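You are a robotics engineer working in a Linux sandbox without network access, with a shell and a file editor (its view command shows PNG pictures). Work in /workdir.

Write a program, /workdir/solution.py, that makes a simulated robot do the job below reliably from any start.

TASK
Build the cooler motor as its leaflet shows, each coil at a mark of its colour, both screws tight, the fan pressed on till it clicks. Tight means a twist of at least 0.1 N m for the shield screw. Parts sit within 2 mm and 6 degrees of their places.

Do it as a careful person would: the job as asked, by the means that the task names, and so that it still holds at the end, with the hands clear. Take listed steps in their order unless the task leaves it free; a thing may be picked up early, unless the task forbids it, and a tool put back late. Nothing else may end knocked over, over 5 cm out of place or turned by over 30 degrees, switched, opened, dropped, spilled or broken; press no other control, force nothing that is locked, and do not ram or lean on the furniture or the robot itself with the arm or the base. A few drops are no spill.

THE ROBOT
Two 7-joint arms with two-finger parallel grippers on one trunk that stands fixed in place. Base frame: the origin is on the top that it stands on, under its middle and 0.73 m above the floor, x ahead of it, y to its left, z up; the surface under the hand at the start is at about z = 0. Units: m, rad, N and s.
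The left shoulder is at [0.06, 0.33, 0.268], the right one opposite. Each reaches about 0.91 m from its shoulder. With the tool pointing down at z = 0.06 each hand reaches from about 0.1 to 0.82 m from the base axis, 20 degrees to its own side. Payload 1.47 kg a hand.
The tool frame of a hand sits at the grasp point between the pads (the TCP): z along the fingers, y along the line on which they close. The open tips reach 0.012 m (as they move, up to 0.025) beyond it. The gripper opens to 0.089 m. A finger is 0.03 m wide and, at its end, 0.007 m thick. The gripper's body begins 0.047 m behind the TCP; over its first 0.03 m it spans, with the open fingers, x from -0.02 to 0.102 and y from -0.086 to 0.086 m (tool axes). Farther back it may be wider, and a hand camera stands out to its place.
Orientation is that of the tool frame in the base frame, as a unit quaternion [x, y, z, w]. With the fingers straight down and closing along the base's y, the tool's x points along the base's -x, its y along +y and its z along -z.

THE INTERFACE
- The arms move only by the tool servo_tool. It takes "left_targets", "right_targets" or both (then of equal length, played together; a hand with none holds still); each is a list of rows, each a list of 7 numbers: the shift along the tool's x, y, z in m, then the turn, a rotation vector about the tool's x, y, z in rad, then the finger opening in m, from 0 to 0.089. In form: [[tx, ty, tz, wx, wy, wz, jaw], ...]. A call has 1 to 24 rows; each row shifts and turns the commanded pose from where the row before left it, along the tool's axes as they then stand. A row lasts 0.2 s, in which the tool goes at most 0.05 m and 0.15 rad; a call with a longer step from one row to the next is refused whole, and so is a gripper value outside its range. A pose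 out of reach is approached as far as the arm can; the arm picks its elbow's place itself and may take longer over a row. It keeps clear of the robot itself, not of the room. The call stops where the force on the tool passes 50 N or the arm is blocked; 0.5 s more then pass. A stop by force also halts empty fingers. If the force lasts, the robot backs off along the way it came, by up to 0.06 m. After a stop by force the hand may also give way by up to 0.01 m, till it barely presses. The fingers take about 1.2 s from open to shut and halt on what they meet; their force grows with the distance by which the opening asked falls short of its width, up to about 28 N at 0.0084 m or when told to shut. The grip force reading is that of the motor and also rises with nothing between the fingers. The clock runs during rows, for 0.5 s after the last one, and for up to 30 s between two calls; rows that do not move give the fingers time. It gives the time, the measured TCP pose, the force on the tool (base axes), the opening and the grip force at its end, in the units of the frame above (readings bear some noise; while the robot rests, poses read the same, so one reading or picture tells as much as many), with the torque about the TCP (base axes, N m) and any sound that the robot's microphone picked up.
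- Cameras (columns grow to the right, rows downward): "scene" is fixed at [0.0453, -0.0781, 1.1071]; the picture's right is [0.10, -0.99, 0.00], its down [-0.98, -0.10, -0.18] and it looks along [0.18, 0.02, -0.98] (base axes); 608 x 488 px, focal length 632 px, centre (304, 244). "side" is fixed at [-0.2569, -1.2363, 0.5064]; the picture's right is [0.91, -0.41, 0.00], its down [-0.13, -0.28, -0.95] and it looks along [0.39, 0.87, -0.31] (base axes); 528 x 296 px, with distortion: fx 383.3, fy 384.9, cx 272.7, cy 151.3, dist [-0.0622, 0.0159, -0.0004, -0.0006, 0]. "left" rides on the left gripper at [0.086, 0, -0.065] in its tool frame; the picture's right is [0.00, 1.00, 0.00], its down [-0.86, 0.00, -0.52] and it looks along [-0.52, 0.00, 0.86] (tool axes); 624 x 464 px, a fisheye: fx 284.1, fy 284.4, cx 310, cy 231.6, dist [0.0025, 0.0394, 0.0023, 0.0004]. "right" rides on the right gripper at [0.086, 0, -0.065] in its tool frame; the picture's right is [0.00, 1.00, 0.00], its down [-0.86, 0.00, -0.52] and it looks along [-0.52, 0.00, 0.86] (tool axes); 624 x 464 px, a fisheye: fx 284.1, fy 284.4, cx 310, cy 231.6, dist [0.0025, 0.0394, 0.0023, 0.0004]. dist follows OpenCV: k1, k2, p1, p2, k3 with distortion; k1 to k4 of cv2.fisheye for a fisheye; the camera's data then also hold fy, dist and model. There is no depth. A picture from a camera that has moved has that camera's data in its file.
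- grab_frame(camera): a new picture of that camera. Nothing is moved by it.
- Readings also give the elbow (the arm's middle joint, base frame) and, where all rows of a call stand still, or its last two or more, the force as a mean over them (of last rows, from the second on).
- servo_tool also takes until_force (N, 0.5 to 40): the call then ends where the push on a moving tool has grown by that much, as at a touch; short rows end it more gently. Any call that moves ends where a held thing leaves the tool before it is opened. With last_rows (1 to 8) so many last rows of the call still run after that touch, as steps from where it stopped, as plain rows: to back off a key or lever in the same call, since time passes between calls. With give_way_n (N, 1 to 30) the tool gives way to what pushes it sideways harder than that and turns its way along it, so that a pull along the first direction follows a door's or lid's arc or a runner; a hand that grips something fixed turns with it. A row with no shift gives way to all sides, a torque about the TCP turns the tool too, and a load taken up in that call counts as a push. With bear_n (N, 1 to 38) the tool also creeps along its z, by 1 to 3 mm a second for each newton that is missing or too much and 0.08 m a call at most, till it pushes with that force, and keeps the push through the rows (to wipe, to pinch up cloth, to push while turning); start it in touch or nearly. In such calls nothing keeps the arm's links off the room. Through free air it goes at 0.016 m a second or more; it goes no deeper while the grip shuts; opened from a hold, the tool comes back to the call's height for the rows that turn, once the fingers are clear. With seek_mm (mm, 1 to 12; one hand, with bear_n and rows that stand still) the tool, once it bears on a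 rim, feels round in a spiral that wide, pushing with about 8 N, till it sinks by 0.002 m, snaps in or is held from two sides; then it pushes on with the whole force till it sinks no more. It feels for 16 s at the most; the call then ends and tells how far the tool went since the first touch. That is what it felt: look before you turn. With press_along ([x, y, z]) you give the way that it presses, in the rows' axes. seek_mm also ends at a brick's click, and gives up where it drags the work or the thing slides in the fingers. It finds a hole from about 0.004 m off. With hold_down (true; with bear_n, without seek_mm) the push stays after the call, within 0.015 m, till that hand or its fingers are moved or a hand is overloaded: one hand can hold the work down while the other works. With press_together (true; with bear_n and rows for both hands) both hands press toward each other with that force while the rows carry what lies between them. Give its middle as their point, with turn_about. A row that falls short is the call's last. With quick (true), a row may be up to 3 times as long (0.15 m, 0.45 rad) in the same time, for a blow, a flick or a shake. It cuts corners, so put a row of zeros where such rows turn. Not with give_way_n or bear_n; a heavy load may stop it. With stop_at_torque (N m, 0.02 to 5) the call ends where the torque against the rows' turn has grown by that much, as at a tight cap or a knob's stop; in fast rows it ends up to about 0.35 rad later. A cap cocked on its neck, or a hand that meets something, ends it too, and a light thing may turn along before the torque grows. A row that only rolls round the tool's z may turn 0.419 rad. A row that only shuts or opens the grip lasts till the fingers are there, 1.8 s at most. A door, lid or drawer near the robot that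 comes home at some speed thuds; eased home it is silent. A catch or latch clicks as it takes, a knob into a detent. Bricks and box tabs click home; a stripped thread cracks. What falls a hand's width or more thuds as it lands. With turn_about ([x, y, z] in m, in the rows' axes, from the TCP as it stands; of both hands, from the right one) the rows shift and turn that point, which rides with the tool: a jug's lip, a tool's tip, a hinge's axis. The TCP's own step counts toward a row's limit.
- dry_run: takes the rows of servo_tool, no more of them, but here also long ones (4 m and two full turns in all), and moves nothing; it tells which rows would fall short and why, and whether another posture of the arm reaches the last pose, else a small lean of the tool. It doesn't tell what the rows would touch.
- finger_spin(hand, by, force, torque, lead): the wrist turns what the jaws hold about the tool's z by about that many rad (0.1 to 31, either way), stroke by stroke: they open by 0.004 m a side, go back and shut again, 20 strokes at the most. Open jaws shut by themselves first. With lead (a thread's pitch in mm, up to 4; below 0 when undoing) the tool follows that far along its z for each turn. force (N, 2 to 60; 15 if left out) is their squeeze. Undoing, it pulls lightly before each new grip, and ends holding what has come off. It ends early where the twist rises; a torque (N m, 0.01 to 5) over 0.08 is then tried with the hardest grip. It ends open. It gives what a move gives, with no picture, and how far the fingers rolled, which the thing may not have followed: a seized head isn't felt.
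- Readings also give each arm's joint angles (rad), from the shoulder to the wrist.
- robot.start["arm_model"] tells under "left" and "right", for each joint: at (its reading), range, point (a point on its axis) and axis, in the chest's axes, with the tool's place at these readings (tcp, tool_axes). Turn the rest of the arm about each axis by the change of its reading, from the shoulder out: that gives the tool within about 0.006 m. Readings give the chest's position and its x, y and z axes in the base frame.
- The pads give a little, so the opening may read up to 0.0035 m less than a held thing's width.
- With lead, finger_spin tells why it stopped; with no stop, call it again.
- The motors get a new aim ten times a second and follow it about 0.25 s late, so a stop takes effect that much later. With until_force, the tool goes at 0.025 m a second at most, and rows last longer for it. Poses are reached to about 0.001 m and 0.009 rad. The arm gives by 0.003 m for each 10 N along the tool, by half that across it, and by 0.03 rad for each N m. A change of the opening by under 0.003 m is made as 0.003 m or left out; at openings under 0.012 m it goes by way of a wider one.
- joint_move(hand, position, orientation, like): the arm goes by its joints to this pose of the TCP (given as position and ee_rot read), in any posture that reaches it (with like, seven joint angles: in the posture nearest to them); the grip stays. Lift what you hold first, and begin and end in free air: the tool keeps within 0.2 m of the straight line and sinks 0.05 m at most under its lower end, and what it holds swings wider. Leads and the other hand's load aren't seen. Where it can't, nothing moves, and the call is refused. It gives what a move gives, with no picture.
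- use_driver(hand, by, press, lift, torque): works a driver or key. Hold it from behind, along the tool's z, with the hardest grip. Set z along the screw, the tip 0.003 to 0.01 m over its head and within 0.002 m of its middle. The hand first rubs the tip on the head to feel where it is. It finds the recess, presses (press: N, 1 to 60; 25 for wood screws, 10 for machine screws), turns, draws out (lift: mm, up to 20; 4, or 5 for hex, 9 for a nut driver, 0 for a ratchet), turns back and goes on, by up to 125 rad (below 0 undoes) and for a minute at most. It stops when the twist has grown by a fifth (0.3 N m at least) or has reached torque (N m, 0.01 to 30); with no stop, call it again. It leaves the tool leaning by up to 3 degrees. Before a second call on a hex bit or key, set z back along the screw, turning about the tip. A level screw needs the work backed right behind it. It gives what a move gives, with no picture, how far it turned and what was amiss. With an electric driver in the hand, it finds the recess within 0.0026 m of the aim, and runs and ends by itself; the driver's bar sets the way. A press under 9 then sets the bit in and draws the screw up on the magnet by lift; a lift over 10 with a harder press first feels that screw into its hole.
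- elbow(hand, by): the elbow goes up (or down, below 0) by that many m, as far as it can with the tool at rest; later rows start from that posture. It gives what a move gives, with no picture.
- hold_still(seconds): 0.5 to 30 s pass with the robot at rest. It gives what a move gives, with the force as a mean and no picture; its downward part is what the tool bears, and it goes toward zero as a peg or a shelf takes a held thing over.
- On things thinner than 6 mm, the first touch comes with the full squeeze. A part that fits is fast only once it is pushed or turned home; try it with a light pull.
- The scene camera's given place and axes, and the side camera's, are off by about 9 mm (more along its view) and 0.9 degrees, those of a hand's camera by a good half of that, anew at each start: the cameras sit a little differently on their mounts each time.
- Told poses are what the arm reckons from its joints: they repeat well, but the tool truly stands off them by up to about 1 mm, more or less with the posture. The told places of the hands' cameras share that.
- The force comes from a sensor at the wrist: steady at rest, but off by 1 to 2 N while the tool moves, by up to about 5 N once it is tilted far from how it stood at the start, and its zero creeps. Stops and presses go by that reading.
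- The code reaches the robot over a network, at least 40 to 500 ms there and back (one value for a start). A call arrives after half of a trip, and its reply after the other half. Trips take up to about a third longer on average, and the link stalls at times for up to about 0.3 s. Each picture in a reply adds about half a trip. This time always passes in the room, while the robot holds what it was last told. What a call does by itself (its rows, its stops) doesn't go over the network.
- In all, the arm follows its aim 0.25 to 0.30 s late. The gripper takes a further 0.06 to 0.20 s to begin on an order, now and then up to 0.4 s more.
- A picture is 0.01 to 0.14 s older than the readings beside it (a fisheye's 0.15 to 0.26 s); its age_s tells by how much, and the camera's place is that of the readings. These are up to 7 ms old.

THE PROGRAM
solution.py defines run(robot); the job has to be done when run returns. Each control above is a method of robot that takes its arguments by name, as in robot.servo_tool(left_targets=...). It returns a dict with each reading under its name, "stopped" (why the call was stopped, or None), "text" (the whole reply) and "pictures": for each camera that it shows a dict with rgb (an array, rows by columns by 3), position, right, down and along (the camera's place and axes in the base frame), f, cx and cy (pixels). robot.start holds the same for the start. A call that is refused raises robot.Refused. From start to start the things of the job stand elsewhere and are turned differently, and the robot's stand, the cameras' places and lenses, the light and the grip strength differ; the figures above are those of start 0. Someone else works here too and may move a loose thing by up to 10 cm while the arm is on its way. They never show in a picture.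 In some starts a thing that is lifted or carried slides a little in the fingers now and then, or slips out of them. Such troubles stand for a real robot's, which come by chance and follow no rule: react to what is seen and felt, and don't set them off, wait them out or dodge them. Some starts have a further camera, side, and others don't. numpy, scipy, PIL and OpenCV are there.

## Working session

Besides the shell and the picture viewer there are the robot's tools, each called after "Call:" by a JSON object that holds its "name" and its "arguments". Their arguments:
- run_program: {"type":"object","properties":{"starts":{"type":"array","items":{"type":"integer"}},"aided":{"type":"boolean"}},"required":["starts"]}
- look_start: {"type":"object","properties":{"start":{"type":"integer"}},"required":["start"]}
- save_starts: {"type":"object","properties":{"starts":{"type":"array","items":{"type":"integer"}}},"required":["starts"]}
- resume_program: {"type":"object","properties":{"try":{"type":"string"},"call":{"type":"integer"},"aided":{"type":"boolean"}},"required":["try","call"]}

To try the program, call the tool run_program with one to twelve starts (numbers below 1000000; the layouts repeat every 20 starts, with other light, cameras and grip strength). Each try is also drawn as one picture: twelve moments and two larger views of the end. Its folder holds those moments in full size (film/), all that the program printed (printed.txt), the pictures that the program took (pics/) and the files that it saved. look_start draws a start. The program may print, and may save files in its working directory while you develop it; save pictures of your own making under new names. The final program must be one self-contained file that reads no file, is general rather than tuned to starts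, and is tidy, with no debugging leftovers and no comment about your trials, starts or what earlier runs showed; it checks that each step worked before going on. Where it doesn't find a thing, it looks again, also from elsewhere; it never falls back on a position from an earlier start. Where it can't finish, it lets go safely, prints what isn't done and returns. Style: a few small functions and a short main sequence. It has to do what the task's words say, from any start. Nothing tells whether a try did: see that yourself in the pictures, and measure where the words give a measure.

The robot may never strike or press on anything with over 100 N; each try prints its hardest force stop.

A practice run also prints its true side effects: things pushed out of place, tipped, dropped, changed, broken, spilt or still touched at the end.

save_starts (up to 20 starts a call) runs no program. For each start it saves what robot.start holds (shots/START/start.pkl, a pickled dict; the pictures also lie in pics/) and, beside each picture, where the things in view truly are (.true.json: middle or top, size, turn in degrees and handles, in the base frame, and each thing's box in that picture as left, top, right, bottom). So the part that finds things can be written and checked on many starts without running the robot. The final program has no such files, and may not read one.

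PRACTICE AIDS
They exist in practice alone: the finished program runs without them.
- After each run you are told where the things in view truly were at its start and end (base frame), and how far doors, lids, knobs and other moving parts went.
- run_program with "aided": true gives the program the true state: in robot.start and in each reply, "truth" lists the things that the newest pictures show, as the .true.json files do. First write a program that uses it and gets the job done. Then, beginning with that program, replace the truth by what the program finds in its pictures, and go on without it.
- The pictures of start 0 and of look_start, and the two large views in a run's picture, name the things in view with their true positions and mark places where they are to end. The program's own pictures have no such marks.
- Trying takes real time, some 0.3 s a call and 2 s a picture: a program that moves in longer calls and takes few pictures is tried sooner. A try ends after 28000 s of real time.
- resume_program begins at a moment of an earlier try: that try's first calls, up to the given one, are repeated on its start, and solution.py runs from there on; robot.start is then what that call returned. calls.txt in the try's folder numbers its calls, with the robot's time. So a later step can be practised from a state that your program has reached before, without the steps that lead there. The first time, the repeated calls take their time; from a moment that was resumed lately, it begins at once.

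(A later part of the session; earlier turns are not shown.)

```bash
cd /workdir && sed -n 1590,2092p solution.py
```

```text
def shift_over(bench, thing, goals):
    """Moves a thing to a better spot, or else what keeps the hands from it or from its goals."""
    def placeable():
        return any(np.isfinite(handiest(bench, arm, thing, goals[arm], hold)[0]) for arm in goals for hold in HOLDS[thing.kind])

    if placeable():
        moved, way = thing, way_aside(bench, thing, goals) or way_aside(bench, thing)
        if not way:
            moved = hindrance(bench, thing.place, lambda: way_aside(bench, thing), thing)
    else:
        moved, way = hindrance(bench, next(iter(goals.values()))[0][:3, 3], placeable, thing), None
    way = way or moved and way_aside(bench, moved)
    touch = not way and placeable() and way_to_touch(bench, thing)
    if touch:
        drag_clear(bench, thing, *touch)
        raise Trouble(f"the {thing.kind.name} had to be drawn out of a corner")
    if not way:
        bench.lose(moved or thing)
        raise Trouble(f"neither hand gets at the {thing.kind.name} or its place")
    (arm, hold, twin), poses = way
    pick(bench, moved, arm, hold, twin)
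    at = where_to(bench, arm, poses)
    return set_aside(bench, arm) if at is None else lay_down(bench, arm, at)


def fetch(bench, kind, goals):
    """Takes a thing of that kind so that it can be brought to one of the goals; gives the arm that has it."""
    things = sorted(find(bench, kind), key=lambda thing: 0.1 * len(thing.tried) - bench.merit(thing))
    for _ in range(4):
        for thing in things:
            move = best_move(bench, thing, thing.at, goals, HOLDS[kind])
            if move:
                pick(bench, thing, *move)
                return move[0]
        shift_over(bench, things[0], goals)
    raise Trouble(f"the {kind.name} cannot be taken the right way")


def holder(bench):
    return next((arm for arm in bench.arms if arm.held), None)


# ---------------------------------------------------------------- fitting the parts

HARDEST_PUSH = 44  # N


@dataclass
class Step:
    """A part's place in the motor (mm): the height of its middle, the height at which fingertips `gap` apart rest on
    it, how far above its seat it is let go, and from how far above that it would drag along what it sticks on."""
    kind: Kind
    height: float
    felt: float
    gap: float = 0
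    drop: float = 0.5
    drags: float = np.inf

    def seats(self, bench):
        """The part's free seats, in the motor's frame."""
        radius, angles = ((COIL_RADIUS, bench.marks[self.kind]) if self.kind in bench.marks else
                          (LUG_RADIUS, (90, 270)) if self.kind is SCREW else (0, [0]))
        seats = [turn("z", angle) @ shift(radius, 0, self.height * MM) for angle in angles]
        fitted = [thing.place for thing in bench.of(self.kind) if thing.fitted]
        return [seat for seat in seats if all(length((bench.motor @ seat)[:3, 3] - place) > 0.01 for place in fitted)]


def motor_top(bench):
    return max(thing.top for thing in bench.things if thing.fitted)


def lower_in(arm, tool, step):
    """Lowers the held part till the tool is there, feeling round for the way where it sticks; True if it got there."""
    searches = 2
    for force in (3, 3, 6, 6, 6, 6, 6):
        before = arm.tool[2, 3]
        arm.feel(shift(z=tool[2, 3] - 0.001 - arm.aim[2, 3]) @ arm.aim, force)
        left = arm.tool[2, 3] - tool[2, 3]
        stuck = arm.tool[2, 3] > before - 0.001
        if left < 0.0015 or stuck and searches < 1 + (left < 0.003):
            break
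        searches -= stuck
        if stuck and left > step.drags * MM:
            arm.hop_down(arm.tool[2, 3] - 0.0025, force=3 if step.kind is SCREW else 6)
        elif stuck:
            arm.wiggle(6, 3)
    return arm.tool[2, 3] < tool[2, 3] + 0.0045


def sight_lug(bench, arm, seat):
    """Measures the hole for the held screw from just above it."""
    lug = bench.motor @ seat
    come_down(arm, shift(z=0.022) @ lug @ inverse(arm.grasp))
    view = bench.look(arm)
    track_held(arm, view)
    found = best_fit(LUG, [shift(*aside) @ lug for aside in level_shifts(0.003, 5)], [view], (1.5, 1.5, 0.01, 0.01, 0.01, 0.01))
    bench.move_motor(shift(*(found - lug)[:2, 3]))


def insert(bench, arm, step, seat):
    """Brings the held part over its seat and lowers it in."""
    def tool():
        return shift(z=step.drop * MM) @ bench.motor @ seat @ inverse(arm.grasp)

    thing, views = arm.held, [look_over(bench, arm, tool(), bench.lead.place)]
    for gap in (0.012, 0.004):
        bench.track_motor(views)
        track_held(arm, views[-1])
        come_down(arm, raised(tool(), arm.outline(), motor_top(bench) + gap))
        views += [bench.look(arm)] if len(views) < 2 else []
    if step.kind is SCREW:
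        sight_lug(bench, arm, seat)
        come_down(arm, shift(z=0.016) @ tool())
    thing.tried += (tool(),)
    if not lower_in(arm, tool(), step):
        lift(arm)
        if len(thing.tried) % 2:
            set_aside(bench, arm)
        raise Trouble(f"the {thing.kind.name} would not go in")
    if step.kind is SHIELD:
        arm.feel(tool(), force=6)  # nothing but the screws will centre it
    elif step.kind is not SCREW and apart(arm.tool, tool()) > 0.0015:
        bench.move_motor(shift(*(arm.tool - tool())[:2, 3]))


def snap_on(arm):
    """Presses down, harder and harder, till a click is heard."""
    idle = arm.push
    for _ in range(20):
        if arm.clicked or arm.push - idle > HARDEST_PUSH:
            break
        arm.feel(shift(z=-0.002) @ arm.aim, force=None, pace=0.0007)


def press_home(bench, arm, step, place):
    """Presses on a part with the fingertips; gives how far it stands above its seat."""
    tool = tool_down((*place[:2], step.felt * MM + finger_reach(step.gap * MM)), heading(arm.aim[:3, 0]))
    clear = max(motor_top(bench), step.felt * MM) + 0.015
    lift(arm, clear)
    arm.slide(raised(tool, arm.outline(), clear))
    arm.grip(step.gap * MM)
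    arm.feel(shift(z=0.008) @ tool, pace=0.003)
    for force, enough in ((3, 0.001), (8, 0.002), (16, 0.002), (3, 0.002)):
        arm.feel(shift(z=-0.004 - 0.0004 * force) @ tool, force, pace=0.0008)
        if arm.tool[2, 3] < tool[2, 3] + enough or step.kind is FAN and force > 3:
            break
        if force > 10:
            arm.wiggle(10, 1.5)  # that brings a cocked part straight
            arm.rise(0.004)
    if step.kind is FAN and abs(arm.tool[2, 3] - tool[2, 3]) < 0.005:
        snap_on(arm)
    proud = arm.tool[2, 3] - tool[2, 3]
    lift(arm, clear + 0.01)
    return proud


def lugs_are_home(bench, arm, shield):
    """Measures where the shield has come to rest; True if both its lugs are over those of the housing."""
    arm.grip(OPEN)
    views = [bench.look(arm), look_over(bench, arm, shift(z=0.05) @ arm.aim, shield.place)]
    found = best_fit(SHIELD, [shield.at @ turn("z", angle) for angle in range(-10, 11, 5)], views, (2, 2, 1, 0.01, 0.01, 2))
    shield.at = shift(z=shield.place[2] - found[2, 3]) @ found
    seat = SHIELD.nearest_twin(bench.part(HOUSING).at, shield.at)
    return max(apart(seat @ shift(y=y), shield.at @ shift(y=y)) for y in both(LUG_RADIUS)) < 0.003


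def take_back(bench, arm, thing, hold, proud):
    """Takes a part that stands so far off its seat out of the motor again."""
    loose = Thing(thing.kind, shift(z=proud) @ thing.at, 1.0, tried=thing.tried)
    tool = loose.at @ hold.tool
    thing.score /= 2  # should this fail again and again, the part has to be looked for
    arm.grip(hold.opening)
    come_down(arm, raised(tool, arm.outline(), max(motor_top(bench), loose.top) + 0.004))
    arm.feel(tool)
    close_on(arm, loose, hold)
    lift(arm)
    bench.things[bench.things.index(thing)] = loose


def bring(bench, step):
    """Puts a part into one of its seats and lets go."""
    def goals():
        return [shift(z=step.drop * MM) @ bench.motor @ seat for seat in step.seats(bench)]

    arm = holder(bench) or fetch(bench, step.kind, dict.fromkeys(bench.arms, goals()))
    goal = where_to(bench, arm, goals()) if arm.held.kind is step.kind else None
    if goal is None:
        set_aside(bench, arm)
        raise Trouble(f"the {step.kind.name} has to be taken another way")
    thing, hold, seat = arm.held, arm.hold(), inverse(bench.motor) @ shift(z=-step.drop * MM) @ goal
    arm.clicked = False
    try:
        insert(bench, arm, step, seat)
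    except Trouble as trouble:
        if thing.score or apart(thing.at, bench.motor @ seat) > 0.03:
            raise
        print(f"{trouble} over its seat; feeling whether it is in")
    thing.at, thing.fitted, thing.score = bench.motor @ seat, True, 1.0
    bench.unchecked, arm.held = (arm, thing, hold), None
    arm.grip(hold.opening)


def fit(bench, step):
    """Fits one part and checks by touch that it sits."""
    if bench.unchecked:
        arm, thing, hold = bench.unchecked
        bench.track_motor([look_over(bench, arm, thing.at @ hold.tool, bench.lead.place)])
    else:
        bring(bench, step)
        arm, thing, hold = bench.unchecked
    proud = press_home(bench, arm, step, thing.place)
    sits = arm.clicked if step.kind is FAN else -0.0025 < proud < 0.002
    sits = sits and (step.kind is not SHIELD or lugs_are_home(bench, arm, thing))
    if not sits and proud > -0.0025 and thing.score > SURE:
        take_back(bench, arm, thing, hold, proud)
    elif not sits:
        thing.score, thing.fitted = 0.0, False
    bench.unchecked = None
    if not sits:
        raise Trouble(f"the {step.kind.name} does not sit right ({proud / MM:.1f} mm high)")


# ---------------------------------------------------------------- the screwdriver

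SIDE_HOLD, (END_HOLD, FLAT_HOLD) = HOLDS[DRIVER][0], holds(-60, 32, 13, leans=(180, -90))
PIVOT = np.array([0, 0, 0.012])  # held from behind, the driver can swing between the pads about this point of the tool
STROKE = 1.5 * np.pi  # three quarters of a turn, so that the bit meets the cross again
LOOSE_RECESS, TIGHT_RECESS = 0.0572, 0.0512  # the tip's height in the screw before and after


def meeting(arm):
    """The driver's pose for passing it between this arm, which has it from the side, and the other."""
    side = np.sign(arm.base[1])
    return tool_down((0.33, side * 0.11, 0.22), side * 90, -45) @ inverse(SIDE_HOLD.tool)


def from_behind(arm):
    """Whether the arm holds the driver by the end of its handle."""
    return carried(inverse(arm.grasp), PIVOT)[2] < -0.037


def hand_over(bench, giver):
    """Passes the driver to the other hand, which takes it from the side if the giver has it from behind, and back."""
    taker, thing, back = bench.other(giver), giver.held, from_behind(giver)
    at = meeting(taker if back else giver)
    behind = max((at @ twin @ END_HOLD.tool for twin in DRIVER.twins), key=lambda tool: tool[0, 0])
    given, taken = (behind, at @ SIDE_HOLD.tool)[::1 if back else -1]
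    hold = SIDE_HOLD if back else END_HOLD
    travel(bench, giver, given)
    track_held(giver, bench.look(giver), (3, 3, 3, 3, 3, 0.01) if back else (2, 0.3, 2, 1, 4, 1))
    giver.slide(DRIVER.nearest_twin(at, thing.at) @ inverse(giver.grasp))
    taker.grip(hold.width + 0.025)
    swing(bench, taker, taken @ shift(z=-0.1))
    try:
        giver.rows([np.zeros(6)])
        taker.slide(taken, force=5)
        thing.at = taken @ inverse(hold.tool)
        close_on(taker, thing, hold)
    except Trouble:
        taker.slide(taken @ shift(z=-0.1))
        raise
    giver.held = None
    giver.grip(0.06)
    giver.slide(giver.aim @ shift(z=-0.1))
    return taker


def tip_over(bench, arm, place, tip):
    """(cost, pose) of the upright tool with its point `tip` at that place, the wrist wound back for a stroke."""
    tool = tool_down(place, heading(place - arm.base) + np.degrees(STROKE) / 2) @ shift(*-tip)
    return best_tool(bench, arm, [tool], END_HOLD.width, [tip], arm.held)[0], tool


def tip_of(arm, tool):
    return carried(tool @ arm.grasp, TIP)


def is_straight(arm):
    """Whether the driver is enough in line with the fingers not to swing farther when it is pressed on."""
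    return abs(tip_of(arm, np.eye(4))[0]) < 0.008


def sight_handle(bench, arm):
    """Notices by the red ends of its handle if the driver has swung far between the pads."""
    def redness(grasp):
        return red[DRIVER.colours[patch.draw(DRIVER.solids, view.tool @ grasp)[1]] == "red"].sum()

    view = arm.unmasked(bench.look(arm))
    patch = Patch(view, carried(view.tool, PIVOT), 0.09, 70)
    red = votes(tints(patch.rgb, patch.wood), "red") * patch.free
    grasp = max((shift(*PIVOT) @ turn("y", angle) @ shift(*(0, 0, slid * MM) - PIVOT) @ inverse(END_HOLD.tool)
                 for angle in range(-70, 71, 2) for slid in range(-12, 13, 3)), key=redness)
    if length(carried(grasp, TIP) - tip_of(arm, np.eye(4))) > 0.018:
        arm.grasp = grasp


def lay_flat(bench, arm):
    """Lays down the driver that is held from behind: with its tip aslant on the bench, it swings between the pads."""
    for poses in free_poses(bench, arm.held, 0):
        for at in poses:
            cost, at = handiest(bench, arm, arm.held, [at], FLAT_HOLD)
            low = at @ FLAT_HOLD.tool
            high = low @ turn("y", -45)
            high = shift(*carried(at, TIP) + (0, 0, 0.012) - tip_of(arm, high)) @ high
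            if cost + best_tool(bench, arm, [high], arm.gap, but=arm.held)[0] < 8:
                travel(bench, arm, raised(high, arm.outline()))
                come_down(arm, high)
                if arm.feel(low, force=20, pace=0.005) > 0.008:
                    raise Trouble("the driver would not lie down")
                arm.held.at, arm.held = at, None
                arm.grip(FLAT_HOLD.opening)
                return lift(arm)
    raise Trouble("there is no spot for the driver")


def hand_back(bench, arm):
    """Gets the driver out of the hand that has it from behind: into the other, which is given, or else on the bench."""
    try:
        return hand_over(bench, arm)
    except Trouble:
        if not arm.held:
            raise
    sight_handle(bench, arm)
    return lay_flat(bench, arm)


def take_driver(bench):
    """Gets the driver into a hand that reaches both screws, held straight from behind; gives that arm."""
    arm = holder(bench)
    if arm and from_behind(arm):
        sight_handle(bench, arm)
        if is_straight(arm):
            return arm
        arm = hand_back(bench, arm)
    tip = carried(inverse(END_HOLD.tool), TIP)
    costs = {arm: max(tip_over(bench, arm, screw.place, tip)[0] for screw in bench.of(SCREW)) for arm in bench.arms}
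    goals = {giver: [meeting(giver)] for giver in bench.arms if costs[bench.other(giver)] < min(costs.values()) + 1.5}
    if not goals:
        raise Trouble("neither hand reaches the screws with the driver")
    if arm and (arm not in goals or where_to(bench, arm, goals[arm]) is None):
        set_aside(bench, arm)
    return hand_over(bench, holder(bench) or fetch(bench, DRIVER, goals))


def sight_tip(arm, views):
    """Finds the driver's dark tip in pictures with different backgrounds."""
    def darkness(view):
        def brightness(*spots):
            return np.mean([picked(image, view.pixels(carried(view.tool, tips + np.array(spot) * MM))) for spot in spots], 0)
        image = tints(view.rgb, view.wood)[2]
        beside = [brightness((0, y, -4), (0, y, -12)) for y in both(5.5)] + [brightness((-4, -1.5, 0), (-4, 1.5, 0), (-6, 0, 0))]
        return np.min(beside, axis=0) - brightness(*product([0], (-1, 0, 1), (-3, -6)))

    def point_at(tip):
        arm.grasp = pose(Rotation.align_vectors([tip - PIVOT], [(0, 0, 1)])[0].as_matrix(), tip) @ shift(*-TIP)

    x, y = np.meshgrid(np.arange(-0.03, 0.03, 0.0005), np.arange(-0.01, 0.01, 0.0005))
    tips = np.dstack([x, y, np.full(x.shape, tip_of(arm, np.eye(4))[2])])
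    point_at(tips.reshape(-1, 3)[np.min([darkness(view) for view in views], axis=0).argmax()])
    fits = [inverse(view.tool) @ refine(BIT, view.tool @ arm.grasp @ shift(*TIP), [arm.unmasked(view)],
                                        (1, 1, 0.01, 0.3, 0.3, 0.01), axes=view.tool[:3, :3])[0] for view in views]
    point_at(np.mean(fits, axis=0)[:3, 3])


def gauge(bench, arm, screw):
    """Measures the driver in the hand: its length by touching the bench near the screw, its tip by sight."""
    spots = sorted(grid(square(screw.place, 0.16), 0.04), key=lambda spot: length(spot - screw.place))
    for spot in (spot for spot in spots if bench.room(shift(*spot), level_shifts(0.01, 3), arm.held) > 0.025):
        cost, tool = tip_over(bench, arm, spot, tip_of(arm, np.eye(4)))
        if cost < 4:
            break
    travel(bench, arm, raised(tool, arm.outline()))
    come_down(arm, shift(z=0.025) @ tool)
    if arm.feel(shift(z=-0.02) @ tool) < 0.002:
        raise Trouble("the driver's tip did not meet the bench")
    arm.grasp = shift(z=tip_of(arm, arm.tool)[2]) @ arm.grasp
    arm.rise(0.03)
    view = bench.look(arm)
    arm.slide(shift(0.008, 0.008, 0.01) @ arm.aim)
    sight_tip(arm, [view, bench.look(arm)])
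    if not is_straight(arm):
        raise Trouble("the driver has swung between the pads")


def aim(bench, arm, screw):
    """Sets the driver's tip on the screw's head."""
    gauge(bench, arm, screw)
    tool = tip_over(bench, arm, screw.place, tip_of(arm, np.eye(4)))[1]
    views = [look_over(bench, arm, tool, bench.lead.place)]
    bench.track_motor(views)
    come_down(arm, shift(z=0.035) @ tool)
    views.append(bench.look(arm))
    bench.track_motor(views)
    for height in (0.02, 0.016):
        arm.slide(shift(*screw.place + (0, 0, height) - tip_of(arm, views[-1].tool)) @ arm.aim, force=3)
        views.append(bench.look(arm))
    if arm.feel(shift(*screw.place - tip_of(arm, views[-1].tool)) @ arm.aim) < 0.001:
        raise Trouble("the driver missed the screw")


def find_recess(arm, level):
    """Feels round on the head if the tip stands well above the level that it should have in the recess.
    A stroke about a point beside the true tip swings the driver, so the way felt tells where that tip is."""
    high, before = tip_of(arm, arm.tool)[2] - level, arm.aim
    if high > 0.0018:
        arm.hop_down(arm.tool[2, 3] - min(high - 0.0012, 0.0018))
        x, y, _ = (before - arm.aim)[:2, 3] @ arm.aim[:2, :3]
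        arm.grasp = shift((y + x) / 2, (y - x) / 2) @ arm.grasp


def spin(arm, angle, calls=2, **options):
    """Turns the driver about its tip, the slower the more calls it may take; gives what stopped it."""
    rows = [(0, 0, 0, 0, 0, angle / calls / 17)] * 17
    for _ in range(calls):
        stop = arm.rows(rows, turn_about=tip_of(arm, np.eye(4)).tolist(), **options)["stopped"]
        if stop:
            break
    arm.aim = arm.tool
    return stop


def tighten(bench, screw):
    """Drives a screw stroke by stroke till its head is down and the twist has grown."""
    arm = take_driver(bench)
    aim(bench, arm, screw)
    level = TIGHT_RECESS if screw.tried else LOOSE_RECESS
    for _ in range(12):
        find_recess(arm, level)
        start, before = arm.aim, tip_of(arm, arm.tool)[2]
        if not arm.halted or before < level - 0.003:
            raise Trouble("the driver has slid in the hand or off the screw")
        screw.tried += (start,)
        stop = spin(arm, STROKE, 4 if min(before, level) < TIGHT_RECESS + 0.0012 else 2, bear_n=10, stop_at_torque=0.2)
        level = tip_of(arm, arm.tool)[2]
        arm.rise(0.011)
        if stop and "torque" in stop and abs(level - TIGHT_RECESS) < 0.0016:
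            return
        if stop or level < max(before - 0.0045, TIGHT_RECESS - 0.002):
            break
        spin(arm, -STROKE)
        arm.aim = shift(z=arm.tool[2, 3] - start[2, 3]) @ start
        arm.feel(shift(z=level - before - 0.004) @ start)
    raise Trouble("the screw is not tight yet")


def return_driver(bench):
    """Lays the driver back where it lay."""
    if bench.home is None:
        return
    poses = [shift(*aside) @ nudged(bench.home, np.array([0, 0, 0, 0, 0, angle]))
             for aside in level_shifts(0.012, 2) for angle in (-0.15, 0, 0.15)]
    arm = holder(bench)
    if arm and from_behind(arm):
        sight_handle(bench, arm)
        arm = hand_back(bench, arm)
    if arm and where_to(bench, arm, poses) is None:
        set_aside(bench, arm)
    arm = holder(bench) or fetch(bench, DRIVER, dict.fromkeys(bench.arms, poses))
    at = where_to(bench, arm, poses)
    if at is None:
        raise Trouble("the driver has to be taken another way")
    lay_down(bench, arm, at)


# ---------------------------------------------------------------- the job

BEFORE_SCREWING = [Step(WASHER, 6, 9.4, drop=10.3), Step(BEARING, 11, 13.8, drop=1.2),
                   *[Step(kind, 30, 49.4, drop=7.5) for kind in (RED_COIL, YELLOW_COIL) for _ in range(4)],
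                   Step(ROTOR, 49.2, 90.8), Step(SPACER, 48.5, 53.3, gap=13), Step(BEARING, 57, 61.3, gap=14),
                   Step(SHIELD, 55, 68.2, gap=18, drags=0), *[Step(SCREW, 48, 59.3, drop=1.5, drags=8)] * 2]
AFTER_SCREWING = [Step(SLINGER, 71, 74.1, gap=14), Step(FAN, 87, 96)]


def screw_down(bench):
    try:
        for screw in bench.of(SCREW):
            screw.tried = ()
            persist(tighten, bench, screw, tries=16)
    finally:
        persist(return_driver, bench, tries=8)


def clear_away(bench):
    """Lays down what is still held and takes both hands out of the way."""
    for arm in bench.arms:
        if arm.held:
            set_aside(bench, arm)
    for arm in bench.arms:
        park(bench, arm)


def run(robot):
    bench = Bench(robot)
    before, after = ([(step.kind.name, fit, [step], 16) for step in steps] for steps in (BEFORE_SCREWING, AFTER_SCREWING))
    jobs = [("finding the parts", survey, [], 3), *before, ("tightening the screws", screw_down, [], 1), *after]
    with suppress(*SETBACKS):
        while jobs:
            _, action, arguments, tries = jobs[0]
            persist(action, bench, *arguments, tries=tries)
            jobs.pop(0)
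    with suppress(*SETBACKS):
        persist(clear_away, bench)
    print("Not done: " + ", ".join(job[0] for job in jobs) if jobs else "The motor is built.")
```

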